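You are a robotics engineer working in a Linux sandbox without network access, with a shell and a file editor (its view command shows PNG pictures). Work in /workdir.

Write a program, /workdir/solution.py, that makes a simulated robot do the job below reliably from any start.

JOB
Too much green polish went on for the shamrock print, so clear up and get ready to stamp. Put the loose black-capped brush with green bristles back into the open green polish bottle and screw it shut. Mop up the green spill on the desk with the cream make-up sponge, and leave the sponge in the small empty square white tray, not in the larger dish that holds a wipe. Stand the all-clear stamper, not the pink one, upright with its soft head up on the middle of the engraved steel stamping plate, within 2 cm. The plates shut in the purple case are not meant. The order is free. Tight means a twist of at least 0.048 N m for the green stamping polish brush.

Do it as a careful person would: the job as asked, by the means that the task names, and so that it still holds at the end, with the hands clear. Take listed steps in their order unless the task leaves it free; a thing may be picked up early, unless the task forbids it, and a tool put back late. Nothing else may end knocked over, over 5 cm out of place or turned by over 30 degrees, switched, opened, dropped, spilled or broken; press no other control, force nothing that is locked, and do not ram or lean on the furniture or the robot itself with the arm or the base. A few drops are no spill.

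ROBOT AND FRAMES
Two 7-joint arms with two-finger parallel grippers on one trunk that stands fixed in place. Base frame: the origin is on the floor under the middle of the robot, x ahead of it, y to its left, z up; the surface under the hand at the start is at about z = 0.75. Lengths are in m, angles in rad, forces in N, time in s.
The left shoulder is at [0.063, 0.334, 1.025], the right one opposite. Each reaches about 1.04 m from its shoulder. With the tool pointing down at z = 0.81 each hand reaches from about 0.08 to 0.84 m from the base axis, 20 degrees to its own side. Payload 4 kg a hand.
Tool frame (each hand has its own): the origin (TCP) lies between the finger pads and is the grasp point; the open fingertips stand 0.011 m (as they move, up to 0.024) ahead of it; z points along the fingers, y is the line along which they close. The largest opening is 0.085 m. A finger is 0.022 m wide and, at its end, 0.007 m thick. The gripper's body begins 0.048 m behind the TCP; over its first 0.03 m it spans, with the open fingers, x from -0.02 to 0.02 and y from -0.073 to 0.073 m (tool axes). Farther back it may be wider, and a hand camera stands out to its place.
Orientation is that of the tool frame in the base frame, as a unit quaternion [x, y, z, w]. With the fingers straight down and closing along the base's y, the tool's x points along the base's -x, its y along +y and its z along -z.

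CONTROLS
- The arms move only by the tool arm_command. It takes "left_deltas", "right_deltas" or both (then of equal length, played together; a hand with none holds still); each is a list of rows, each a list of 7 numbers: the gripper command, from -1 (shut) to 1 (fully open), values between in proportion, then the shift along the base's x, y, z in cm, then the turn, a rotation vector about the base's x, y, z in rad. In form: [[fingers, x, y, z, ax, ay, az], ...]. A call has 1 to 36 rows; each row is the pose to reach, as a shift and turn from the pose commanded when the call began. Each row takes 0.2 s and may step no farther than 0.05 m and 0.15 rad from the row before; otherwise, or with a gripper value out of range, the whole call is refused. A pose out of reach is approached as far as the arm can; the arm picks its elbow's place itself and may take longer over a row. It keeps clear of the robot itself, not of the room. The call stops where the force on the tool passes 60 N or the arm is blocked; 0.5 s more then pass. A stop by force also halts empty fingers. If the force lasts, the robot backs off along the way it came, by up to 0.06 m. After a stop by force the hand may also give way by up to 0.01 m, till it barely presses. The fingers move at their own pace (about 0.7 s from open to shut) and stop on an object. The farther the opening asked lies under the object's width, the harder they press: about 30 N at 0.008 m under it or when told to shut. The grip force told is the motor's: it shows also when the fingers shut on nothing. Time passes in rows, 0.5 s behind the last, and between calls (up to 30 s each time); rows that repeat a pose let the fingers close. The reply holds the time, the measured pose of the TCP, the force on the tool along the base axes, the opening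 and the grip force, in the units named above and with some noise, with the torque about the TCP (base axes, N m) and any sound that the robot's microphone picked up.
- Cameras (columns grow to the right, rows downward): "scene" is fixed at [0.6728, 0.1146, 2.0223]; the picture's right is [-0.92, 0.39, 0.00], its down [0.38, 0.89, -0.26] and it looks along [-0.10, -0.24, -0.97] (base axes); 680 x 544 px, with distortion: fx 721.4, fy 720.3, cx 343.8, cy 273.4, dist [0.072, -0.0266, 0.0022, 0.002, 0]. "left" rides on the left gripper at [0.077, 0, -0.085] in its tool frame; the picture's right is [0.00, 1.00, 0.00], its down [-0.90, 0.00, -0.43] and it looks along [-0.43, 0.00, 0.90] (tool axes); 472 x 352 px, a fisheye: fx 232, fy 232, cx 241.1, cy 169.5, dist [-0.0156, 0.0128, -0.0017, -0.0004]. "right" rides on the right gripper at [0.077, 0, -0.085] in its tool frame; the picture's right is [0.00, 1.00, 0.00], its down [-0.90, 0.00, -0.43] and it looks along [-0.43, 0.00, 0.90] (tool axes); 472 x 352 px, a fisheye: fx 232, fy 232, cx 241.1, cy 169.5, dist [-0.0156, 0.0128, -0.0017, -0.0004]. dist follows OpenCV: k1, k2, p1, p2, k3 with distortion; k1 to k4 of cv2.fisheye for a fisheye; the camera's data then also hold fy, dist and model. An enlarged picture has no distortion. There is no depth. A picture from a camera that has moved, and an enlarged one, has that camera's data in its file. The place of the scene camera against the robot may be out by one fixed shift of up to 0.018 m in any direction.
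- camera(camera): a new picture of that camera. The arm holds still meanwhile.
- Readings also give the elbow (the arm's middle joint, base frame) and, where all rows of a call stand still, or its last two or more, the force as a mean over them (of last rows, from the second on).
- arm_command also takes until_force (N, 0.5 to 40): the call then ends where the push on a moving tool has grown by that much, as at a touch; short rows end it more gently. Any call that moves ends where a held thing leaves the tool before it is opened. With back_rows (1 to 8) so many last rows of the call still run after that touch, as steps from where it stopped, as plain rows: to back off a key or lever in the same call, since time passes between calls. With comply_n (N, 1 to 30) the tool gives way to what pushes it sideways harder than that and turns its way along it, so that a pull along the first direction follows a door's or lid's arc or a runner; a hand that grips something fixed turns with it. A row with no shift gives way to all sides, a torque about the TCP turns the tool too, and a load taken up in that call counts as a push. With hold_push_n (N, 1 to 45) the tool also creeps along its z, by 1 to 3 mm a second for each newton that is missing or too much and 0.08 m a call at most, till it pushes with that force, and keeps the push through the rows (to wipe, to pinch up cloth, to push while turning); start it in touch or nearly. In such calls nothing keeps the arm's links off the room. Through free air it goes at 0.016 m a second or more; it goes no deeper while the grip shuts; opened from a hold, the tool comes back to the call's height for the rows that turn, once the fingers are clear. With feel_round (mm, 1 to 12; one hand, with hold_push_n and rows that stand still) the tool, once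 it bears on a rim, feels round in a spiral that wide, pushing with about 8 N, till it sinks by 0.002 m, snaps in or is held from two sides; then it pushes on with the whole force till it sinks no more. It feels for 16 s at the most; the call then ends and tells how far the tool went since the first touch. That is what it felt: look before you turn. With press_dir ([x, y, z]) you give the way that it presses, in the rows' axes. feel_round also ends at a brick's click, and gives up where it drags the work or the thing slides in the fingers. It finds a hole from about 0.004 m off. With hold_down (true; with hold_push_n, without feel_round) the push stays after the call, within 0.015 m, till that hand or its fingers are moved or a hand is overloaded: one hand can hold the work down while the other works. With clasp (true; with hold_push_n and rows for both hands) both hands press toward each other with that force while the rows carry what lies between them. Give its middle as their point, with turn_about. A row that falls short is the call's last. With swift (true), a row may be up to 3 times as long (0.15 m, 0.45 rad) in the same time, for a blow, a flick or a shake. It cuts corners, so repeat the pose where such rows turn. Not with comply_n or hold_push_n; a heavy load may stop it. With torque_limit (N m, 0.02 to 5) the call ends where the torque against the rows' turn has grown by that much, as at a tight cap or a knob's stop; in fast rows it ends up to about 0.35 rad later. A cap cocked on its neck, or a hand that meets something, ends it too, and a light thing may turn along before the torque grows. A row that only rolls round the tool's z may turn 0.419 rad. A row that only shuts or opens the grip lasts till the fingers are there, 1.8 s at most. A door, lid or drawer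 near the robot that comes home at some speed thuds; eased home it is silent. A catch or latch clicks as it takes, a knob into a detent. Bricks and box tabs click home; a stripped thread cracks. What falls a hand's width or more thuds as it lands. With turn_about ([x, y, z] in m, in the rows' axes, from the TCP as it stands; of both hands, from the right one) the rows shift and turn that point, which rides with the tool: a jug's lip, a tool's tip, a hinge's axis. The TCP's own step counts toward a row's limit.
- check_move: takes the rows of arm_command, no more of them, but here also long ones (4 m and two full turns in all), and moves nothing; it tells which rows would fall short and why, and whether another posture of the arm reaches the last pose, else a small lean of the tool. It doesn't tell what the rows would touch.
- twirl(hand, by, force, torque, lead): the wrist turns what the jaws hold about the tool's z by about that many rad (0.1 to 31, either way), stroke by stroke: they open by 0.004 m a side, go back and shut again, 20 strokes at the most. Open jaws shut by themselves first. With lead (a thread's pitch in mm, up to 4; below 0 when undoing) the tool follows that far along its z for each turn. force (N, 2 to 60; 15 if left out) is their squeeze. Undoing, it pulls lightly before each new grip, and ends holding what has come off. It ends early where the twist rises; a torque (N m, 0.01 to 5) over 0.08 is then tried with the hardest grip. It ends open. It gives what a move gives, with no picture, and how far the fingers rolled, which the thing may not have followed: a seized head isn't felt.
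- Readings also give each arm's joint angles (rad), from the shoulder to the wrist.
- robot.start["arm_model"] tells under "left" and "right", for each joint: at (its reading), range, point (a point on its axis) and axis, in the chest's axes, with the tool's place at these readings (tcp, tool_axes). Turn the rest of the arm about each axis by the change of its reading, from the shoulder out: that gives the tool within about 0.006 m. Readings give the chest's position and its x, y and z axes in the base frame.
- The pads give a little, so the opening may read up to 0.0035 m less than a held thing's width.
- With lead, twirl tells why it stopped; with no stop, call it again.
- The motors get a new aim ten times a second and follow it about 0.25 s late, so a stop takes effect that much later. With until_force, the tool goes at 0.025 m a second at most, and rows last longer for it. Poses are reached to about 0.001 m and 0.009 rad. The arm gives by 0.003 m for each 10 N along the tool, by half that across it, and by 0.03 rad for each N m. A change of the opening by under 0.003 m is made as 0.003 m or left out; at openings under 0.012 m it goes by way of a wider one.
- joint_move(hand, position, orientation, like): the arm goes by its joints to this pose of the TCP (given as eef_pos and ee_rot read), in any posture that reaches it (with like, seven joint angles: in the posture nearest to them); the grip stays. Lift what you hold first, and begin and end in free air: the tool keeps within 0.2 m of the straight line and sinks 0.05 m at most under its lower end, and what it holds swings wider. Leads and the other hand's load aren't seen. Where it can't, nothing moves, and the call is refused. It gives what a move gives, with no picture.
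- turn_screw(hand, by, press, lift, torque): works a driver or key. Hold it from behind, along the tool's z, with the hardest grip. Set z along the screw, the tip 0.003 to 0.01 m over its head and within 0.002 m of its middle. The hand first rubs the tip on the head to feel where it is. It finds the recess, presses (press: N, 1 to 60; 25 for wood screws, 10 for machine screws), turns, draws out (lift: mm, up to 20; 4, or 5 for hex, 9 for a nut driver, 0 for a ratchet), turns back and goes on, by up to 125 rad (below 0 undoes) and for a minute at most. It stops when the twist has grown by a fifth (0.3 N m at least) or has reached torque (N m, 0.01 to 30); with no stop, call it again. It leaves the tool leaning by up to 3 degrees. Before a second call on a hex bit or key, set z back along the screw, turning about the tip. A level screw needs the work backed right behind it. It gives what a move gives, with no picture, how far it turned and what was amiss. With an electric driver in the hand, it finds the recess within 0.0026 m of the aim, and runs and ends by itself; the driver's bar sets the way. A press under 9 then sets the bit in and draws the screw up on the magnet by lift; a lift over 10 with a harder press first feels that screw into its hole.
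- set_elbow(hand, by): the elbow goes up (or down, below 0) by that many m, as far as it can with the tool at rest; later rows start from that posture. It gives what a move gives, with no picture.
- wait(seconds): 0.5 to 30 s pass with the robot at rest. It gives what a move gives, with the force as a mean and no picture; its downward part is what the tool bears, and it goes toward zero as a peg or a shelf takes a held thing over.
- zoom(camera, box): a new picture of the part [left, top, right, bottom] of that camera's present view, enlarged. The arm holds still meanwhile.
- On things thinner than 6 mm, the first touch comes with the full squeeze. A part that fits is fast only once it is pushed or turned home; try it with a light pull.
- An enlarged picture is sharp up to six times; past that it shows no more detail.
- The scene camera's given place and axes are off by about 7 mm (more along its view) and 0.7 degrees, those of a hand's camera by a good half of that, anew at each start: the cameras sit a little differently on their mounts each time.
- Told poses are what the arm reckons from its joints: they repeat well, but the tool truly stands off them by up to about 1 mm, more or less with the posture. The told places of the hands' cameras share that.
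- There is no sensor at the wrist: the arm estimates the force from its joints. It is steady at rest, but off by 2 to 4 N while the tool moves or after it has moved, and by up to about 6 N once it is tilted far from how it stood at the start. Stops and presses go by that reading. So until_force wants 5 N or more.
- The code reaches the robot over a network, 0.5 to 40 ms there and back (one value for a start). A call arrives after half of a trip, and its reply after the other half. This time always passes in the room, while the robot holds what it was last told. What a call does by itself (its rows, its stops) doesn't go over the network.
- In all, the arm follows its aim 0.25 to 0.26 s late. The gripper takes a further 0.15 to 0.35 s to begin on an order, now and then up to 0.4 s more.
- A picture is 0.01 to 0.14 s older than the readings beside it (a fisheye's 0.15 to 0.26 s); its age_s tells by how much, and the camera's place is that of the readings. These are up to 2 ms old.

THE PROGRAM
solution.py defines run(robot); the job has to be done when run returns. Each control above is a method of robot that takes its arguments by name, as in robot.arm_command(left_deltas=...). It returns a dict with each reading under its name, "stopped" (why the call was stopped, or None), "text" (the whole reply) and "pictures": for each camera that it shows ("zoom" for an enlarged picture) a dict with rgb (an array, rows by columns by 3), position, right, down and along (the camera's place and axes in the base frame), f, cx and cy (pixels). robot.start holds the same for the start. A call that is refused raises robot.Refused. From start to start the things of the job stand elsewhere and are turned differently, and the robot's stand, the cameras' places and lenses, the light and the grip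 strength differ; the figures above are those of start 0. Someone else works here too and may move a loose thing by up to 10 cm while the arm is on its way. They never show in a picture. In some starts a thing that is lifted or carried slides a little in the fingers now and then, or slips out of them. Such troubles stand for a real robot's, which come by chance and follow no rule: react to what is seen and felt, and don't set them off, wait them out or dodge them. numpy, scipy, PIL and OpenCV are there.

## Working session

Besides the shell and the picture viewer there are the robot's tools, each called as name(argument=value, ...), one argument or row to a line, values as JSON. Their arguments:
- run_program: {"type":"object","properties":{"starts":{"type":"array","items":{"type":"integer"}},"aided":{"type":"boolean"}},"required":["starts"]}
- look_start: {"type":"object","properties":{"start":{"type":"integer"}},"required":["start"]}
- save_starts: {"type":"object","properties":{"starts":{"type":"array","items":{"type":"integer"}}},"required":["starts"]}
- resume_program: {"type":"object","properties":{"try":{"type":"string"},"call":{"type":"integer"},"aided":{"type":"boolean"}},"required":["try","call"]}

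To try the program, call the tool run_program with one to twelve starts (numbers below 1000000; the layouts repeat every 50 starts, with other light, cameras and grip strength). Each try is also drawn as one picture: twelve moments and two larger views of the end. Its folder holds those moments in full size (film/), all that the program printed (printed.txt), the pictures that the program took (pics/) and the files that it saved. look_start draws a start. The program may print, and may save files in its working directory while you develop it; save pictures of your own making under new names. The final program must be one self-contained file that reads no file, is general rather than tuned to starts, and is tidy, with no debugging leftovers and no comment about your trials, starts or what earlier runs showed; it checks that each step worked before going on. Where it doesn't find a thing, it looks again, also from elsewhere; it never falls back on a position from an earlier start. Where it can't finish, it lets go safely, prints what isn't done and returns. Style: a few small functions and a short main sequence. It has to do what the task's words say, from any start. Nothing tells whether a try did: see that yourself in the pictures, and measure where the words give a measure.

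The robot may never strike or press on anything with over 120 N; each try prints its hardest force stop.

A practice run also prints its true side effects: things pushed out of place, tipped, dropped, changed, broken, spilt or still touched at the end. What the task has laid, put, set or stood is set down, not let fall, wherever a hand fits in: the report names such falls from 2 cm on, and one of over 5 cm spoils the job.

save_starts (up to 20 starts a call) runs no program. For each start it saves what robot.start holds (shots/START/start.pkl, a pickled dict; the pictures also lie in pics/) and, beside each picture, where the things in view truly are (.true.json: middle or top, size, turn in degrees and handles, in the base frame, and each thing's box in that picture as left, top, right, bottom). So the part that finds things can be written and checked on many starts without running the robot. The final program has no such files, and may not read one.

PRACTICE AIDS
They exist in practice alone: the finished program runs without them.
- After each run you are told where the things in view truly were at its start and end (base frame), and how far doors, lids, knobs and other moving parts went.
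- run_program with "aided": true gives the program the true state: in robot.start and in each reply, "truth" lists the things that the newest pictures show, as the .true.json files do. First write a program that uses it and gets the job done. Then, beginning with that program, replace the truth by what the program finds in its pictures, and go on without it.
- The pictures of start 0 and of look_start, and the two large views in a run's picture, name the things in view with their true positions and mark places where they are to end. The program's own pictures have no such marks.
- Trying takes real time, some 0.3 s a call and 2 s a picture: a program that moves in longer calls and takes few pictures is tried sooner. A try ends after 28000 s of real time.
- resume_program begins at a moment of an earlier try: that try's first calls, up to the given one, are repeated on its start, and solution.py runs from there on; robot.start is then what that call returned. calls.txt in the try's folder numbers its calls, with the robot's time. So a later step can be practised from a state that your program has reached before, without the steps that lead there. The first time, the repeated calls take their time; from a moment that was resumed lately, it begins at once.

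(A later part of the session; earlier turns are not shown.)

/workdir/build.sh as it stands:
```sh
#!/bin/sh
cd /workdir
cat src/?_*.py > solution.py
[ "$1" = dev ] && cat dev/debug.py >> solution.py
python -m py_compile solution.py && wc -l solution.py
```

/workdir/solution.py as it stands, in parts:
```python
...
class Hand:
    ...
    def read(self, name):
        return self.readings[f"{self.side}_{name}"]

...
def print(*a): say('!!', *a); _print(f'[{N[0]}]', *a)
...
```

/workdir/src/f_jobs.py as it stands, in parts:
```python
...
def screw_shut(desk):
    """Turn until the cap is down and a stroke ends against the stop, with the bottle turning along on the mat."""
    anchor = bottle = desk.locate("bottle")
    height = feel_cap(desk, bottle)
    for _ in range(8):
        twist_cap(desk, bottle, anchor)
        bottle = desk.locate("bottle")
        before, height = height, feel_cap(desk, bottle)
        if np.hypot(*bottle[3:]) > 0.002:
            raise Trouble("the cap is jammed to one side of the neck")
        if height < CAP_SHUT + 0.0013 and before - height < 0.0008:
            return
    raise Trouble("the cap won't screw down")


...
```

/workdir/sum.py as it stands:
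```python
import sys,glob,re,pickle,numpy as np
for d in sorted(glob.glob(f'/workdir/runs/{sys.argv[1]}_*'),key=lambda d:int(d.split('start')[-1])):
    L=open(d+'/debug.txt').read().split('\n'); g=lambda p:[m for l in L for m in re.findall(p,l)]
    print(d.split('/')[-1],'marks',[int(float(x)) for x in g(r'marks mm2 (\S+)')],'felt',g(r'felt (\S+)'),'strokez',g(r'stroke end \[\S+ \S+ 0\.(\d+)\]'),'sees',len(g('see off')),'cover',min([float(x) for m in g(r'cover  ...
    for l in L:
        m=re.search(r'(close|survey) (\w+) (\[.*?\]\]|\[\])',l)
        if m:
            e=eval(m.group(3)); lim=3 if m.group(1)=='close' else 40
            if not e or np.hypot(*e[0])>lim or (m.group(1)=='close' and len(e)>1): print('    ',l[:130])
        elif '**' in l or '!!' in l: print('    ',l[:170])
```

run_program(
  starts=[2057,2426,2502,2554,2606,2659,2713,2768],
  aided=true,
)

```text
start 2057: the program ran to its end; ended at 641 s after 349 calls; force stops 0; side effects: none; picture: runs/050_start2057/film.png
truly, at the start (base frame, m): stamping polish bottle middle [0.59, -0.204, 0.768], turned -61.0 degrees; make-up sponge middle [0.46, 0.19, 0.761]; bead tray middle [0.36, -0.387, 0.755], turned -168.0 degrees; nail stamper middle [0.618, -0.142, 0.777], turned -91.0 degrees; spring stamping plate middle [0.718, -0.067, 0.753], turned -128.0 degrees; thirty second key middle [0.635, -0.535, 0.829], slid to -0.0 (shut 0.0, open 0.002); emery board middle [0.638, -0.46, 0.752], turned 0.0 degrees; wipe dish middle [0.69, 0.235, 0.754], turned -86.0 degrees; lint-free wipe middle [0.695, 0.232, 0.755], its own corners [[0.659, 0.261, 0.755], [0.669, 0.202, 0.755], [0.73, 0.204, 0.755], [0.72, 0.263, 0.755]], 100% lying open; small glass cup middle [0.77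, -0.325, 0.765], turned -90.0 degrees; remover pump lid middle [0.807, 0.24, 0.849], turned to 0.1 degrees (shut 0.0, open 150.0); green stamping polish brush middle [0.711, -0.075, 0.762], turned 116.0 degrees; scraper card middle [0.755, 0.098, 0.752], turned -12.0 degrees; flowered table mat middle [0.705, -0.05, 0.751], turned -90.0 degrees; nail curing lamp middle [0.66, -0.58, 0.789], turned -90.0 degrees
truly, at the end (base frame, m): stamping polish bottle middle [0.599, -0.203, 0.768], turned 68.0 degrees; make-up sponge middle [0.361, -0.387, 0.765]; bead tray middle [0.36, -0.387, 0.755], turned -168.0 degrees; nail stamper middle [0.717, -0.066, 0.779], turned -91.0 degrees; spring stamping plate middle [0.718, -0.066, 0.753], turned -128.0 degrees; thirty second key middle [0.635, -0.535, 0.829], slid to -0.0 (shut 0.0, open 0.002); sixty second key middle [0.635, -0.625, 0.829], slid to -0.0 (shut 0.0, open 0.002); emery board middle [0.638, -0.46, 0.752], turned 0.0 degrees; nail curing lamp middle [0.66, -0.58, 0.789], turned -90.0 degrees; purple stand practice nail middle [0.42, -0.67, 0.766], turned -90.0 degrees; gold stand practice nail middle [0.5, -0.67, 0.766], turned -90.0 degrees; small hand towel middle [0.663, 0.388, 0.753], its own corners [[0.563, 0.491, 0.753], [0.557, 0.294, 0.753], [0.756, 0.288, 0.753], [0.762, 0.485, 0.753]], 100% lying open; plate case lid middle [0.7, 0.57, 0.782], turned to -0.0 degrees (shut 0.0, open 110.0); blue stand practice nail middle [0.42, -0.73, 0.766], turned -90.0 degrees; silver stand practice nail middle [0.5, -0.73, 0.766], turned -90.0 degrees; love stamping plate middle [0.698, 0.568, 0.758], turned -89.0 degrees
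truly, parts that move: thirty second key slides from 0 (shut) to 2 (open) mm: -0 at the start, -0 to -0 on the way, -0 at the end; remover pump lid turns from 0 (shut) to 150 (open) degrees: 0.1 at the start, 0.1 to 0.1 on the way, 0.1 at the end; plate case lid turns from 0 (shut) to 110 (open) degrees: -0 at the start, -0 to -0 on the way, -0 at the end; sixty second key slides from 0 (shut) to 2 (open) mm: -0 at the start, -0 to -0 on the way, -0 at the end; polish mixer switch slides from 0 (shut) to 9 (open) mm: 0 at the start, 0 to 0 on the way, 0 at the end; polish mixer cup slides from 0 (shut) to 3 (open) mm: -0 at the start, -0 to -0 on the way, -0 at the end

start 2426: the program ran to its end; ended at 655 s after 348 calls; force stops 0; side effects: none; picture: runs/050_start2426/film.png
truly, at the start (base frame, m): stamping polish bottle middle [0.62, -0.116, 0.768], turned 17.0 degrees; make-up sponge middle [0.46, 0.14, 0.761]; bead tray middle [0.377, -0.111, 0.755], turned 68.0 degrees; nail stamper middle [0.779, -0.213, 0.777], turned -32.0 degrees; spring stamping plate middle [0.718, -0.117, 0.753], turned -128.0 degrees; wipe dish middle [0.69, 0.185, 0.754], turned -86.0 degrees; lint-free wipe middle [0.695, 0.182, 0.755], its own corners [[0.659, 0.211, 0.755], [0.669, 0.152, 0.755], [0.73, 0.154, 0.755], [0.72, 0.213, 0.755]], 100% lying open; remover pump lid middle [0.807, 0.19, 0.849], turned to 0.1 degrees (shut 0.0, open 150.0); small hand towel middle [0.663, 0.338, 0.753], its own corners [[0.563, 0.441, 0.753], [0.557, 0.244, 0.753], [0.756, 0.238, 0.753], [0.762, 0.435, 0.753]], 100% lying open; remover pump bottle middle [0.811, 0.19, 0.8], turned -90.0 degrees; scraper card middle [0.755, 0.048, 0.752], turned -12.0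 degrees; thirty second key middle [0.635, -0.585, 0.829], slid to -0.0 (shut 0.0, open 0.002); flowered table mat middle [0.705, -0.1, 0.751], turned -90.0 degrees; emery board middle [0.638, -0.51, 0.752], turned 0.0 degrees; lint roller middle [0.872, 0.23, 0.776], turned -90.0 degrees; green stamping polish brush middle [0.711, -0.125, 0.762], turned 116.0 degrees
truly, at the end (base frame, m): stamping polish bottle middle [0.627, -0.115, 0.768], turned 154.0 degrees; make-up sponge middle [0.377, -0.11, 0.765]; bead tray middle [0.377, -0.111, 0.755], turned 68.0 degrees; nail stamper middle [0.718, -0.117, 0.779], turned -32.0 degrees; spring stamping plate middle [0.718, -0.116, 0.753], turned -128.0 degrees; thirty second key middle [0.635, -0.585, 0.829], slid to -0.0 (shut 0.0, open 0.002); emery board middle [0.638, -0.51, 0.752], turned 0.0 degrees; sixty second key middle [0.635, -0.675, 0.829], slid to -0.0 (shut 0.0, open 0.002); nail curing lamp middle [0.66, -0.63, 0.789], turned -90.0 degrees; plate case lid middle [0.7, 0.52, 0.782], turned to -0.0 degrees (shut 0.0, open 110.0); purple stand practice nail middle [0.42, -0.72, 0.766], turned -90.0 degrees; love stamping plate middle [0.698, 0.518, 0.758], turned -89.0 degrees; plate case middle [0.698, 0.52, 0.765], turned -90.0 degrees; gold stand practice nail middle [0.5, -0.72, 0.766], turned -90.0 degrees; small hand towel middle [0.663, 0.338, 0.753], its own corners [[0.563, 0.441, 0.753], [0.557, 0.244, 0.753], [0.756, 0.238, 0.753], [0.762, 0.435, 0.753]], 100% lying open; blue stand practice nail middle [0.42, -0.78, 0.766], turned -90.0 degrees
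truly, parts that move: remover pump lid turns from 0 (shut) to 150 (open) degrees: 0.1 at the start, 0.1 to 0.1 on the way, 0.1 at the end; thirty second key slides from 0 (shut) to 2 (open) mm: -0 at the start, -0 to -0 on the way, -0 at the end; plate case lid turns from 0 (shut) to 110 (open) degrees: -0 at the start, -0 to -0 on the way, -0 at the end; sixty second key slides from 0 (shut) to 2 (open) mm: -0 at the start, -0 to -0 on the way, -0 at the end; polish mixer switch slides from 0 (shut) to 9 (open) mm: 0 at the start, 0 to 0 on the way, 0 at the end; polish mixer cup slides from 0 (shut) to 3 (open) mm: -0 at the start, -0 to -0 on the way, -0 at the end

start 2502: the program ran to its end; ended at 681 s after 360 calls; force stops 0; side effects: none; picture: runs/050_start2502/film.png
truly, at the start (base frame, m): stamping polish bottle middle [0.66, -0.298, 0.768], turned 64.0 degrees; make-up sponge middle [0.51, 0.14, 0.761]; bead tray middle [0.433, -0.259, 0.755], turned -166.0 degrees; nail stamper middle [0.627, -0.203, 0.777], turned -70.0 degrees; spring stamping plate middle [0.768, -0.117, 0.753], turned -128.0 degrees; wipe dish middle [0.74, 0.185, 0.754], turned -86.0 degrees; lint-free wipe middle [0.745, 0.182, 0.755], its own corners [[0.709, 0.211, 0.755], [0.719, 0.152, 0.755], [0.78, 0.154, 0.755], [0.77, 0.213, 0.755]], 100% lying open; small hand towel middle [0.713, 0.338, 0.753], its own corners [[0.613, 0.441, 0.753], [0.607, 0.244, 0.753], [0.806, 0.238, 0.753], [0.812, 0.435, 0.753]], 100% lying open; remover pump lid middle [0.857, 0.19, 0.849], turned to 0.1 degrees (shut 0.0, open 150.0); scraper card middle [0.805, 0.048, 0.752], turned -12.0 degrees; remover pump bottle middle [0.861, 0.19, 0.8], turned -90.0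 degrees; flowered table mat middle [0.755, -0.1, 0.751], turned -90.0 degrees; green stamping polish brush middle [0.761, -0.125, 0.762], turned 116.0 degrees; thirty second key middle [0.685, -0.585, 0.829], slid to -0.0 (shut 0.0, open 0.002); emery board middle [0.688, -0.51, 0.752], turned 0.0 degrees
truly, at the end (base frame, m): stamping polish bottle middle [0.666, -0.293, 0.768], turned -162.0 degrees; make-up sponge middle [0.433, -0.259, 0.765]; bead tray middle [0.433, -0.259, 0.755], turned -166.0 degrees; nail stamper middle [0.767, -0.117, 0.779], turned -69.0 degrees; spring stamping plate middle [0.768, -0.117, 0.753], turned -128.0 degrees; thirty second key middle [0.685, -0.585, 0.829], slid to -0.0 (shut 0.0, open 0.002); emery board middle [0.688, -0.51, 0.752], turned 0.0 degrees; green stamping polish brush middle [0.666, -0.293, 0.78], turned 174.0 degrees; purple stand practice nail middle [0.47, -0.72, 0.766], turned -90.0 degrees; sixty second key middle [0.685, -0.675, 0.829], slid to -0.0 (shut 0.0, open 0.002); gold stand practice nail middle [0.55, -0.72, 0.766], turned -90.0 degrees; nail curing lamp middle [0.71, -0.63, 0.789], turned -90.0 degrees; plate case lid middle [0.75, 0.52, 0.782], turned to -0.0 degrees (shut 0.0, open 110.0); small hand towel middle [0.713, 0.338, 0.753], its own corners [[0.613, 0.441, 0.753], [0.607, 0.244, 0.753], [0.806, 0.238, 0.753], [0.812, 0.435, 0.753]], 100% lying open; love stamping plate middle [0.748, 0.518, 0.758], turned -89.0 degrees; plate case middle [0.748, 0.52, 0.765], turned -90.0 degrees
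truly, parts that move: remover pump lid turns from 0 (shut) to 150 (open) degrees: 0.1 at the start, 0.1 to 0.1 on the way, 0.1 at the end; thirty second key slides from 0 (shut) to 2 (open) mm: -0 at the start, -0 to -0 on the way, -0 at the end; plate case lid turns from 0 (shut) to 110 (open) degrees: -0 at the start, -0 to -0 on the way, -0 at the end; sixty second key slides from 0 (shut) to 2 (open) mm: -0 at the start, -0 to -0 on the way, -0 at the end; polish mixer switch slides from 0 (shut) to 9 (open) mm: 0 at the start, 0 to 0 on the way, 0 at the end; polish mixer cup slides from 0 (shut) to 3 (open) mm: -0 at the start, -0 to -0 on the way, -0 at the end

start 2554: the program ran to its end; ended at 660 s after 347 calls; force stops 0; side effects: none; picture: runs/050_start2554/film.png
truly, at the start (base frame, m): stamping polish bottle middle [0.614, -0.013, 0.768], turned 13.0 degrees; make-up sponge middle [0.46, 0.14, 0.761]; bead tray middle [0.323, -0.07, 0.755], turned 101.0 degrees; nail stamper middle [0.586, -0.109, 0.777], turned -10.0 degrees; spring stamping plate middle [0.718, -0.117, 0.753], turned -128.0 degrees; wipe dish middle [0.69, 0.185, 0.754], turned -86.0 degrees; lint-free wipe middle [0.695, 0.182, 0.755], its own corners [[0.659, 0.211, 0.755], [0.669, 0.152, 0.755], [0.73, 0.154, 0.755], [0.72, 0.213, 0.755]], 100% lying open; remover pump lid middle [0.807, 0.19, 0.849], turned to 0.1 degrees (shut 0.0, open 150.0); small hand towel middle [0.663, 0.338, 0.753], its own corners [[0.563, 0.441, 0.753], [0.557, 0.244, 0.753], [0.756, 0.238, 0.753], [0.762, 0.435, 0.753]], 100% lying open; remover pump bottle middle [0.811, 0.19, 0.8], turned -90.0 degrees; scraper card middle [0.755, 0.048, 0.752], turned -12.0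 degrees; flowered table mat middle [0.705, -0.1, 0.751], turned -90.0 degrees; thirty second key middle [0.635, -0.585, 0.829], slid to -0.0 (shut 0.0, open 0.002); lint roller middle [0.872, 0.23, 0.776], turned -90.0 degrees; green stamping polish brush middle [0.711, -0.125, 0.762], turned 116.0 degrees; emery board middle [0.638, -0.51, 0.752], turned 0.0 degrees
truly, at the end (base frame, m): stamping polish bottle middle [0.626, -0.009, 0.768], turned 143.0 degrees; make-up sponge middle [0.325, -0.069, 0.765]; bead tray middle [0.323, -0.07, 0.755], turned 101.0 degrees; nail stamper middle [0.718, -0.117, 0.779], turned -9.0 degrees; spring stamping plate middle [0.718, -0.116, 0.753], turned -128.0 degrees; thirty second key middle [0.635, -0.585, 0.829], slid to -0.0 (shut 0.0, open 0.002); emery board middle [0.638, -0.51, 0.752], turned 0.0 degrees; sixty second key middle [0.635, -0.675, 0.829], slid to -0.0 (shut 0.0, open 0.002); nail curing lamp middle [0.66, -0.63, 0.789], turned -90.0 degrees; plate case lid middle [0.7, 0.52, 0.782], turned to -0.0 degrees (shut 0.0, open 110.0); purple stand practice nail middle [0.42, -0.72, 0.766], turned -90.0 degrees; love stamping plate middle [0.698, 0.518, 0.758], turned -89.0 degrees; plate case middle [0.698, 0.52, 0.765], turned -90.0 degrees; gold stand practice nail middle [0.5, -0.72, 0.766], turned -90.0 degrees; small hand towel middle [0.663, 0.338, 0.753], its own corners [[0.563, 0.441, 0.753], [0.557, 0.244, 0.753], [0.756, 0.238, 0.753], [0.762, 0.435, 0.753]], 100% lying open; winter stamping plate middle [0.7, 0.52, 0.755], turned -90.0 degrees
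truly, parts that move: remover pump lid turns from 0 (shut) to 150 (open) degrees: 0.1 at the start, 0.1 to 0.1 on the way, 0.1 at the end; thirty second key slides from 0 (shut) to 2 (open) mm: -0 at the start, -0 to -0 on the way, -0 at the end; plate case lid turns from 0 (shut) to 110 (open) degrees: -0 at the start, -0 to -0 on the way, -0 at the end; sixty second key slides from 0 (shut) to 2 (open) mm: -0 at the start, -0 to -0 on the way, -0 at the end; polish mixer switch slides from 0 (shut) to 9 (open) mm: 0 at the start, 0 to 0 on the way, 0 at the end; polish mixer cup slides from 0 (shut) to 3 (open) mm: -0 at the start, -0 to -0 on the way, -0 at the end

start 2606: the program ran to its end; ended at 838 s after 458 calls; force stops 0; side effects: none; picture: runs/050_start2606/film.png
truly, at the start (base frame, m): stamping polish bottle middle [0.781, -0.147, 0.768], turned 49.0 degrees; make-up sponge middle [0.46, 0.14, 0.761]; bead tray middle [0.327, -0.3, 0.755], turned 31.0 degrees; nail stamper middle [0.668, -0.25, 0.777], turned -156.0 degrees; spring stamping plate middle [0.718, -0.117, 0.753], turned -128.0 degrees; wipe dish middle [0.69, 0.185, 0.754], turned -86.0 degrees; lint-free wipe middle [0.695, 0.182, 0.755], its own corners [[0.659, 0.211, 0.755], [0.669, 0.152, 0.755], [0.73, 0.154, 0.755], [0.72, 0.213, 0.755]], 100% lying open; remover pump lid middle [0.807, 0.19, 0.849], turned to 0.1 degrees (shut 0.0, open 150.0); scraper card middle [0.755, 0.048, 0.752], turned -12.0 degrees; remover pump bottle middle [0.811, 0.19, 0.8], turned -90.0 degrees; small hand towel middle [0.663, 0.338, 0.753], its own corners [[0.563, 0.441, 0.753], [0.557, 0.244, 0.753], [0.756, 0.238, 0.753], [0.762, 0.435, 0.753]], 100% lying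 open; flowered table mat middle [0.705, -0.1, 0.751], turned -90.0 degrees; green stamping polish brush middle [0.711, -0.125, 0.762], turned 116.0 degrees; thirty second key middle [0.635, -0.585, 0.829], slid to -0.0 (shut 0.0, open 0.002); lint roller middle [0.872, 0.23, 0.776], turned -90.0 degrees; emery board middle [0.638, -0.51, 0.752], turned 0.0 degrees
truly, at the end (base frame, m): stamping polish bottle middle [0.779, -0.151, 0.768], turned -178.0 degrees; make-up sponge middle [0.328, -0.302, 0.765]; bead tray middle [0.327, -0.3, 0.755], turned 31.0 degrees; nail stamper middle [0.72, -0.119, 0.779], turned -155.0 degrees; spring stamping plate middle [0.719, -0.118, 0.753], turned -128.0 degrees; thirty second key middle [0.635, -0.585, 0.829], slid to -0.0 (shut 0.0, open 0.002); emery board middle [0.638, -0.51, 0.752], turned 0.0 degrees; sixty second key middle [0.635, -0.675, 0.829], slid to -0.0 (shut 0.0, open 0.002); nail curing lamp middle [0.66, -0.63, 0.789], turned -90.0 degrees; plate case lid middle [0.7, 0.52, 0.782], turned to -0.0 degrees (shut 0.0, open 110.0); purple stand practice nail middle [0.42, -0.72, 0.766], turned -90.0 degrees; gold stand practice nail middle [0.5, -0.72, 0.766], turned -90.0 degrees; love stamping plate middle [0.698, 0.518, 0.758], turned -89.0 degrees; plate case middle [0.698, 0.52, 0.765], turned -90.0 degrees; small hand towel middle [0.663, 0.338, 0.753], its own corners [[0.563, 0.441, 0.753], [0.557, 0.244, 0.753], [0.756, 0.238, 0.753], [0.762, 0.435, 0.753]], 100% lying open; winter stamping plate middle [0.7, 0.52, 0.755], turned -90.0 degrees
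truly, parts that move: remover pump lid turns from 0 (shut) to 150 (open) degrees: 0.1 at the start, 0.1 to 0.1 on the way, 0.1 at the end; thirty second key slides from 0 (shut) to 2 (open) mm: -0 at the start, -0 to -0 on the way, -0 at the end; plate case lid turns from 0 (shut) to 110 (open) degrees: -0 at the start, -0 to -0 on the way, -0 at the end; sixty second key slides from 0 (shut) to 2 (open) mm: -0 at the start, -0 to -0 on the way, -0 at the end; polish mixer switch slides from 0 (shut) to 9 (open) mm: 0 at the start, 0 to 0 on the way, 0 at the end; polish mixer cup slides from 0 (shut) to 3 (open) mm: -0 at the start, -0 to -0 on the way, -0 at the end

start 2659: the program ran to its end; ended at 629 s after 338 calls; force stops 0; side effects: none; picture: runs/050_start2659/film.png
truly, at the start (base frame, m): stamping polish bottle middle [0.576, -0.049, 0.768], turned 72.0 degrees; make-up sponge middle [0.46, 0.19, 0.761]; bead tray middle [0.516, -0.279, 0.755], turned -9.0 degrees; nail stamper middle [0.726, -0.163, 0.777], turned 99.0 degrees; spring stamping plate middle [0.718, -0.067, 0.753], turned -128.0 degrees; green stamping polish brush middle [0.711, -0.075, 0.762], turned 116.0 degrees; flowered table mat middle [0.705, -0.05, 0.751], turned -90.0 degrees; emery board middle [0.638, -0.46, 0.752], turned 0.0 degrees; small glass cup middle [0.77, -0.325, 0.765], turned -90.0 degrees; thirty second key middle [0.635, -0.535, 0.829], slid to -0.0 (shut 0.0, open 0.002); clean-up brush middle [0.815, -0.359, 0.754], turned -86.0 degrees; wipe dish middle [0.69, 0.235, 0.754], turned -86.0 degrees; lint-free wipe middle [0.695, 0.232, 0.755], its own corners [[0.659, 0.261, 0.755], [0.669, 0.202, 0.755], [0.73, 0.204,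 0.755], [0.72, 0.263, 0.755]], 100% lying open; nail curing lamp middle [0.66, -0.58, 0.789], turned -90.0 degrees; remover pump lid middle [0.807, 0.24, 0.849], turned to 0.1 degrees (shut 0.0, open 150.0)
truly, at the end (base frame, m): stamping polish bottle middle [0.584, -0.046, 0.768], turned -154.0 degrees; make-up sponge middle [0.515, -0.279, 0.765]; bead tray middle [0.516, -0.279, 0.755], turned -9.0 degrees; nail stamper middle [0.718, -0.067, 0.779], turned 103.0 degrees; spring stamping plate middle [0.718, -0.066, 0.753], turned -128.0 degrees; thirty second key middle [0.635, -0.535, 0.829], slid to -0.0 (shut 0.0, open 0.002); sixty second key middle [0.635, -0.625, 0.829], slid to -0.0 (shut 0.0, open 0.002); emery board middle [0.638, -0.46, 0.752], turned 0.0 degrees; nail curing lamp middle [0.66, -0.58, 0.789], turned -90.0 degrees; purple stand practice nail middle [0.42, -0.67, 0.766], turned -90.0 degrees; gold stand practice nail middle [0.5, -0.67, 0.766], turned -90.0 degrees; small hand towel middle [0.663, 0.388, 0.753], its own corners [[0.563, 0.491, 0.753], [0.557, 0.294, 0.753], [0.756, 0.288, 0.753], [0.762, 0.485, 0.753]], 100% lying open; plate case lid middle [0.7, 0.57, 0.782], turned to -0.0 degrees (shut 0.0, open 110.0); blue stand practice nail middle [0.42, -0.73, 0.766], turned -90.0 degrees; silver stand practice nail middle [0.5, -0.73, 0.766], turned -90.0 degrees; love stamping plate middle [0.698, 0.568, 0.758], turned -89.0 degrees
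truly, parts that move: thirty second key slides from 0 (shut) to 2 (open) mm: -0 at the start, -0 to -0 on the way, -0 at the end; remover pump lid turns from 0 (shut) to 150 (open) degrees: 0.1 at the start, 0.1 to 0.1 on the way, 0.1 at the end; plate case lid turns from 0 (shut) to 110 (open) degrees: -0 at the start, -0 to -0 on the way, -0 at the end; sixty second key slides from 0 (shut) to 2 (open) mm: -0 at the start, -0 to -0 on the way, -0 at the end; polish mixer switch slides from 0 (shut) to 9 (open) mm: 0 at the start, 0 to 0 on the way, 0 at the end; polish mixer cup slides from 0 (shut) to 3 (open) mm: -0 at the start, -0 to -0 on the way, -0 at the end

start 2713: the program ran to its end; ended at 813 s after 452 calls; force stops 0; side effects: none; picture: runs/050_start2713/film.png
truly, at the start (base frame, m): stamping polish bottle middle [0.676, 0.037, 0.768], turned 115.0 degrees; make-up sponge middle [0.46, 0.14, 0.761]; bead tray middle [0.519, -0.202, 0.755], turned 108.0 degrees; nail stamper middle [0.747, -0.271, 0.777], turned 127.0 degrees; spring stamping plate middle [0.718, -0.117, 0.753], turned -128.0 degrees; wipe dish middle [0.69, 0.185, 0.754], turned -86.0 degrees; lint-free wipe middle [0.695, 0.182, 0.755], its own corners [[0.659, 0.211, 0.755], [0.669, 0.152, 0.755], [0.73, 0.154, 0.755], [0.72, 0.213, 0.755]], 100% lying open; small hand towel middle [0.663, 0.338, 0.753], its own corners [[0.563, 0.441, 0.753], [0.557, 0.244, 0.753], [0.756, 0.238, 0.753], [0.762, 0.435, 0.753]], 100% lying open; remover pump lid middle [0.807, 0.19, 0.849], turned to 0.1 degrees (shut 0.0, open 150.0); remover pump bottle middle [0.811, 0.19, 0.8], turned -90.0 degrees; scraper card middle [0.755, 0.048, 0.752], turned -12.0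 degrees; flowered table mat middle [0.705, -0.1, 0.751], turned -90.0 degrees; lint roller middle [0.872, 0.23, 0.776], turned -90.0 degrees; green stamping polish brush middle [0.711, -0.125, 0.762], turned 116.0 degrees; thirty second key middle [0.635, -0.585, 0.829], slid to -0.0 (shut 0.0, open 0.002); plate case lid middle [0.7, 0.52, 0.782], turned to -0.0 degrees (shut 0.0, open 110.0)
truly, at the end (base frame, m): stamping polish bottle middle [0.681, 0.035, 0.768], turned -107.0 degrees; make-up sponge middle [0.519, -0.202, 0.765]; bead tray middle [0.519, -0.202, 0.755], turned 108.0 degrees; nail stamper middle [0.718, -0.117, 0.779], turned 126.0 degrees; spring stamping plate middle [0.718, -0.116, 0.753], turned -128.0 degrees; thirty second key middle [0.635, -0.585, 0.829], slid to -0.0 (shut 0.0, open 0.002); emery board middle [0.638, -0.51, 0.752], turned 0.0 degrees; sixty second key middle [0.635, -0.675, 0.829], slid to -0.0 (shut 0.0, open 0.002); nail curing lamp middle [0.66, -0.63, 0.789], turned -90.0 degrees; plate case lid middle [0.7, 0.52, 0.782], turned to -0.0 degrees (shut 0.0, open 110.0); purple stand practice nail middle [0.42, -0.72, 0.766], turned -90.0 degrees; love stamping plate middle [0.698, 0.518, 0.758], turned -89.0 degrees; plate case middle [0.698, 0.52, 0.765], turned -90.0 degrees; gold stand practice nail middle [0.5, -0.72, 0.766], turned -90.0 degrees; small hand towel middle [0.663, 0.338, 0.753], its own corners [[0.563, 0.441, 0.753], [0.557, 0.244, 0.753], [0.756, 0.238, 0.753], [0.762, 0.435, 0.753]], 100% lying open; blue stand practice nail middle [0.42, -0.78, 0.766], turned -90.0 degrees
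truly, parts that move: remover pump lid turns from 0 (shut) to 150 (open) degrees: 0.1 at the start, 0.1 to 0.1 on the way, 0.1 at the end; thirty second key slides from 0 (shut) to 2 (open) mm: -0 at the start, -0 to -0 on the way, -0 at the end; plate case lid turns from 0 (shut) to 110 (open) degrees: -0 at the start, -0 to -0 on the way, -0 at the end; sixty second key slides from 0 (shut) to 2 (open) mm: -0 at the start, -0 to -0 on the way, -0 at the end; polish mixer switch slides from 0 (shut) to 9 (open) mm: 0 at the start, 0 to 0 on the way, 0 at the end; polish mixer cup slides from 0 (shut) to 3 (open) mm: -0 at the start, -0 to -0 on the way, -0 at the end

start 2768: the program ran to its end; ended at 657 s after 350 calls; force stops 0; side effects: none; picture: runs/050_start2768/film.png
truly, at the start (base frame, m): stamping polish bottle middle [0.664, -0.04, 0.768], turned -177.0 degrees; make-up sponge middle [0.51, 0.09, 0.761]; bead tray middle [0.445, -0.367, 0.755], turned 49.0 degrees; nail stamper middle [0.824, -0.347, 0.777], turned -54.0 degrees; spring stamping plate middle [0.768, -0.167, 0.753], turned -128.0 degrees; wipe dish middle [0.74, 0.135, 0.754], turned -86.0 degrees; lint-free wipe middle [0.745, 0.132, 0.755], its own corners [[0.709, 0.161, 0.755], [0.719, 0.102, 0.755], [0.78, 0.104, 0.755], [0.77, 0.163, 0.755]], 100% lying open; thirty second key middle [0.685, -0.635, 0.829], slid to -0.0 (shut 0.0, open 0.002); emery board middle [0.688, -0.56, 0.752], turned 0.0 degrees; small hand towel middle [0.713, 0.288, 0.753], its own corners [[0.613, 0.391, 0.753], [0.607, 0.194, 0.753], [0.806, 0.188, 0.753], [0.812, 0.385, 0.753]], 100% lying open; remover pump lid middle [0.857, 0.14, 0.849], turned to 0.1 degrees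 (shut 0.0, open 150.0); scraper card middle [0.805, -0.002, 0.752], turned -12.0 degrees; small glass cup middle [0.82, -0.425, 0.765], turned -90.0 degrees; remover pump bottle middle [0.861, 0.14, 0.8], turned -90.0 degrees; nail curing lamp middle [0.71, -0.68, 0.789], turned -90.0 degrees; sixty second key middle [0.685, -0.725, 0.829], slid to -0.0 (shut 0.0, open 0.002)
truly, at the end (base frame, m): stamping polish bottle middle [0.672, -0.037, 0.768], turned -46.0 degrees; make-up sponge middle [0.445, -0.367, 0.765]; bead tray middle [0.445, -0.367, 0.755], turned 49.0 degrees; nail stamper middle [0.768, -0.168, 0.779], turned -53.0 degrees; spring stamping plate middle [0.768, -0.166, 0.753], turned -128.0 degrees; thirty second key middle [0.685, -0.635, 0.829], slid to -0.0 (shut 0.0, open 0.002); emery board middle [0.688, -0.56, 0.752], turned 0.0 degrees; plate case lid middle [0.75, 0.47, 0.782], turned to -0.0 degrees (shut 0.0, open 110.0); sixty second key middle [0.685, -0.725, 0.829], slid to -0.0 (shut 0.0, open 0.002); love stamping plate middle [0.748, 0.468, 0.758], turned -89.0 degrees; plate case middle [0.748, 0.47, 0.765], turned -90.0 degrees; purple stand practice nail middle [0.47, -0.77, 0.766], turned -90.0 degrees; nail curing lamp middle [0.71, -0.68, 0.789], turned -90.0 degrees; gold stand practice nail middle [0.55, -0.77, 0.766], turned -90.0 degrees; small hand towel middle [0.713, 0.288, 0.753], its own corners [[0.613, 0.391, 0.753], [0.607, 0.194, 0.753], [0.806, 0.188, 0.753], [0.812, 0.385, 0.753]], 100% lying open; blue stand practice nail middle [0.47, -0.83, 0.766], turned -90.0 degrees
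truly, parts that move: thirty second key slides from 0 (shut) to 2 (open) mm: -0 at the start, -0 to -0 on the way, -0 at the end; remover pump lid turns from 0 (shut) to 150 (open) degrees: 0.1 at the start, 0.1 to 0.1 on the way, 0.1 at the end; sixty second key slides from 0 (shut) to 2 (open) mm: -0 at the start, -0 to -0 on the way, -0 at the end; plate case lid turns from 0 (shut) to 110 (open) degrees: -0 at the start, -0 to -0 on the way, -0 at the end; polish mixer switch slides from 0 (shut) to 9 (open) mm: 0 at the start, 0 to 0 on the way, 0 at the end; polish mixer cup slides from 0 (shut) to 3 (open) mm: -0 at the start, -0 to -0 on the way, -0 at the end
```

```bash
cd /workdir; python sum.py 050 | cut -c1-200 | grep -v "close stamper \[\]" | awk '/^0/{n=0} n++<8'
```

```text
050_start2057 marks [1648, 222, 20, 0] felt ['55.5', '54.0', '52.4', '52.1'] strokez ['8102', '8109', '8107'] sees 2 cover 0.74 takes sp0 br0 br55 bo0 bo0 bo0 st0 grip ['32.6']
     [92] ** posture [-0.5 -0.  -0.3  2.3 -0.   0.9  0. ] [0.048, -0.3299, 1.445]
050_start2426 marks [1677, 106, 4, 0] felt ['55.5', '53.7', '52.2', '51.7'] strokez ['8107', '8111', '8126'] sees 2 cover 0.76 takes sp0 br0 br55 bo0 bo0 bo0 st5 grip ['40.8']
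     [108] close sponge []  2.1s
050_start2502 marks [1647, 290, 50, 8, 0] felt ['55.3', '53.5', '51.9', '51.7'] strokez ['8082', '8106', '8089', '8088'] sees 2 cover 0.79 takes sp0 br5 br55 bo0 bo0 bo0 st5 grip ['27.4']
050_start2554 marks [1687, 199, 18, 0] felt ['56.2', '54.5', '52.9', '52.7'] strokez ['8089', '8106', '8103', '8115'] sees 2 cover 0.76 takes sp0 br0 br55 bo0 bo0 bo0 st0 grip ['28.9']
050_start2606 marks [1658, 281, 11, 0] felt ['56.6', '54.7', '53.0', '53.1'] strokez ['8088', '8116', '8106', '8119'] sees 2 cover 0.73 takes sp0 br0 br55 bo5 bo0 bo0 bo0 bo5 st0 grip ['39.5']
     [1] ** posture [ 2.1 -0.6  1.4  1.6  0.6  1.6  2.4] [0.1999, -0.5329, 1.366]
     [2] ** posture [ 2.1 -0.6  1.4  1.6  0.6  1.6  2.4] [0.1999, -0.5329, 1.366]
     [69] ** TRUTH stamper moved [0.668, -0.25, 0.777] -> [0.73, -0.249, 0.777] tilt 0
     [173] ** posture [-0.6 -0.1 -0.6  2.3 -0.1  0.9  0.2] [0.01, -0.3059, 1.4421]
     [189] close sponge []  1.8s
050_start2659 marks [1670, 322, 0] felt ['55.8', '54.0', '52.3', '52.2'] strokez ['8108', '8105', '8118'] sees 2 cover 0.74 takes sp0 br0 br55 bo0 bo0 bo0 st0 grip ['30.3']
050_start2713 marks [1624, 529, 50, 0] felt ['56.0', '54.1', '52.3', '52.2'] strokez ['8089', '8112', '8108', '8114'] sees 2 cover 0.71 takes sp0 br0 br55 bo5 bo0 bo0 bo0 bo5 st5 grip ['34.5']
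     [69] ** TRUTH stamper moved [0.747, -0.271, 0.777] -> [0.787, -0.22, 0.777] tilt 0
050_start2768 marks [1695, 320, 32, 0] felt ['55.8', '53.9', '52.3', '52.1'] strokez ['8109', '8094', '8122'] sees 2 cover 0.77 takes sp0 br5 br55 bo0 bo0 bo0 st10 grip ['37.6']
```

```bash
cd /workdir; sed -i 's/if height < CAP_SHUT + 0.0013 and before - height < 0.0008:/if height < CAP_SHUT + 0.002 and before - height < 0.0008:/' src/f_jobs.py; ./build.sh; awk 'length>120' solution.py; python -m pyflakes solution.py 2>&1 | head; python - <<'E'
import ast,re
s=open('/workdir/solution.py').read(); t=ast.parse(s)
names=[n.name for n in ast.walk(t) if isinstance(n,(ast.FunctionDef,ast.ClassDef))]+[x.id for n in t.body if isinstance(n,ast.Assign) for tg in n.targets for x in ast.walk(tg) if isinstance(x,ast.Name)]
print('used once:',[n for n in names if len(re.findall(r'\b'+n+r'\b',s))<2])
print('longest:',sorted([(n.end_lineno-n.lineno+1,n.name) for n in ast.walk(t) if isinstance(n,ast.FunctionDef)])[-5:])
E
grep -n "truth\|pickle\|open(\|print(" solution.py; grep -n "#" solution.py | cut -c1-150; grep -h felt runs/04[3-9]*/debug.txt runs/050*/debug.txt | awk '{print int($3*2)/2}' | sort -n | uniq -c | tr '\n' ';'
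```

```text
1123 solution.py
python3.13: No module named pyflakes
used once: []
longest: [(21, 'close_bottle'), (22, 'carry'), (23, 'rims'), (25, 'fit'), (25, 'mop_spill')]
1106:            print(f"{step.__name__}: {trouble}")
1113:        print("Nothing is done: the desk couldn't be looked over.")
1123:            print(f"Not done: {job} ({trouble}).")
14:STILL = (np.zeros(3), np.zeros(3))                          # a row with no shift and no turn
17:# Heights and sizes, in m.
19:HOVER, HIGH = 0.85, 0.94                                    # a hand passes over all on the mat, and on the desk
20:SWING = 0.91                                                # a move by the joints clears the mat's things
21:WORK_AREA = (np.array([0.6, -0.1]), 0.42)                   # middle and half width
24:MOUTH, CAP_LOOSE, CAP_SHUT = 0.034, 0.056, 0.052            # above the bottle's foot
26:PLATE_SIZE = np.array([0.122, 0.062])                       # along the middle of its rim
28:        "sponge": (0.026, 0.776), "tray": (0.042, 0.762)}   # radius and top
35:# ---------------------------------------------------------------- geometry
99:# ---------------------------------------------------------------- pictures
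193:# ---------------------------------------------------------------- colours, from 0 to 1
243:# ---------------------------------------------------------------- shapes: (colour, corners), front part first
344:# ---------------------------------------------------------------- finding things
454:# ---------------------------------------------------------------- hands
457:    OPEN, FINGERTIPS = 0.085, 0.024          # the widest gap, and the shut fingers' tips ahead of the TCP
458:    WRIST, REACH = 0.3095, (0.245, 0.72)     # the wrist behind the TCP, and its span from the shoulder
465:        self.slipped = False                 # whether the thing taken last has left the fingers
586:# ---------------------------------------------------------------- the desk: what is where, and moving among it
589:SIDES = rad([0, 70, -70, 130])      # the hand's headings for a close look, from the way that the arm points
590:SURVEY = [  # x, the step outward from the hand's lane, z, heading (outward) and lean in degrees
602:        self.views = []             # the latest survey
603:        self.known = {}             # name: pose (x, y, angle or height)
604:        self.held = None            # name of what the right hand holds
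605:        self.taken_at = None        # the pose in which it took that
606:        self.bottle_home = None     # where the bottle stood before the screwing
782:# ---------------------------------------------------------------- the spill
784:SPONGE_GRIP = DESK + 0.032      # height of the TCP when the held sponge just rests on the desk
860:# ---------------------------------------------------------------- the brush and the bottle
862:SLANT = rad(55)     # gripped at this lean, the brush hangs straight when the hand leans 35 degrees the other way
864:CAP_GRIP = 0.061    # the TCP above the bottle's foot while it turns the cap
968:    hand.move(hand.pos - 0.1 * level(way), tool(way, rad(20)), step=0.015)      # righted, the wrist turns freely
973:    for _ in range(3):      # the cap may rest on the neck's rim; from here on the bottle would cling to it
1071:# ---------------------------------------------------------------- the stamper
1084:# ---------------------------------------------------------------- the job
1116:    for _ in range(2):      # the second round looks everything over and puts right what is amiss
      1 50.5;      2 51;     15 51.5;     39 52;      8 52.5;      6 53;     14 53.5;     13 54;      5 54.5;      9 55;     18 55.5;      4 56;      2 56.5;
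```

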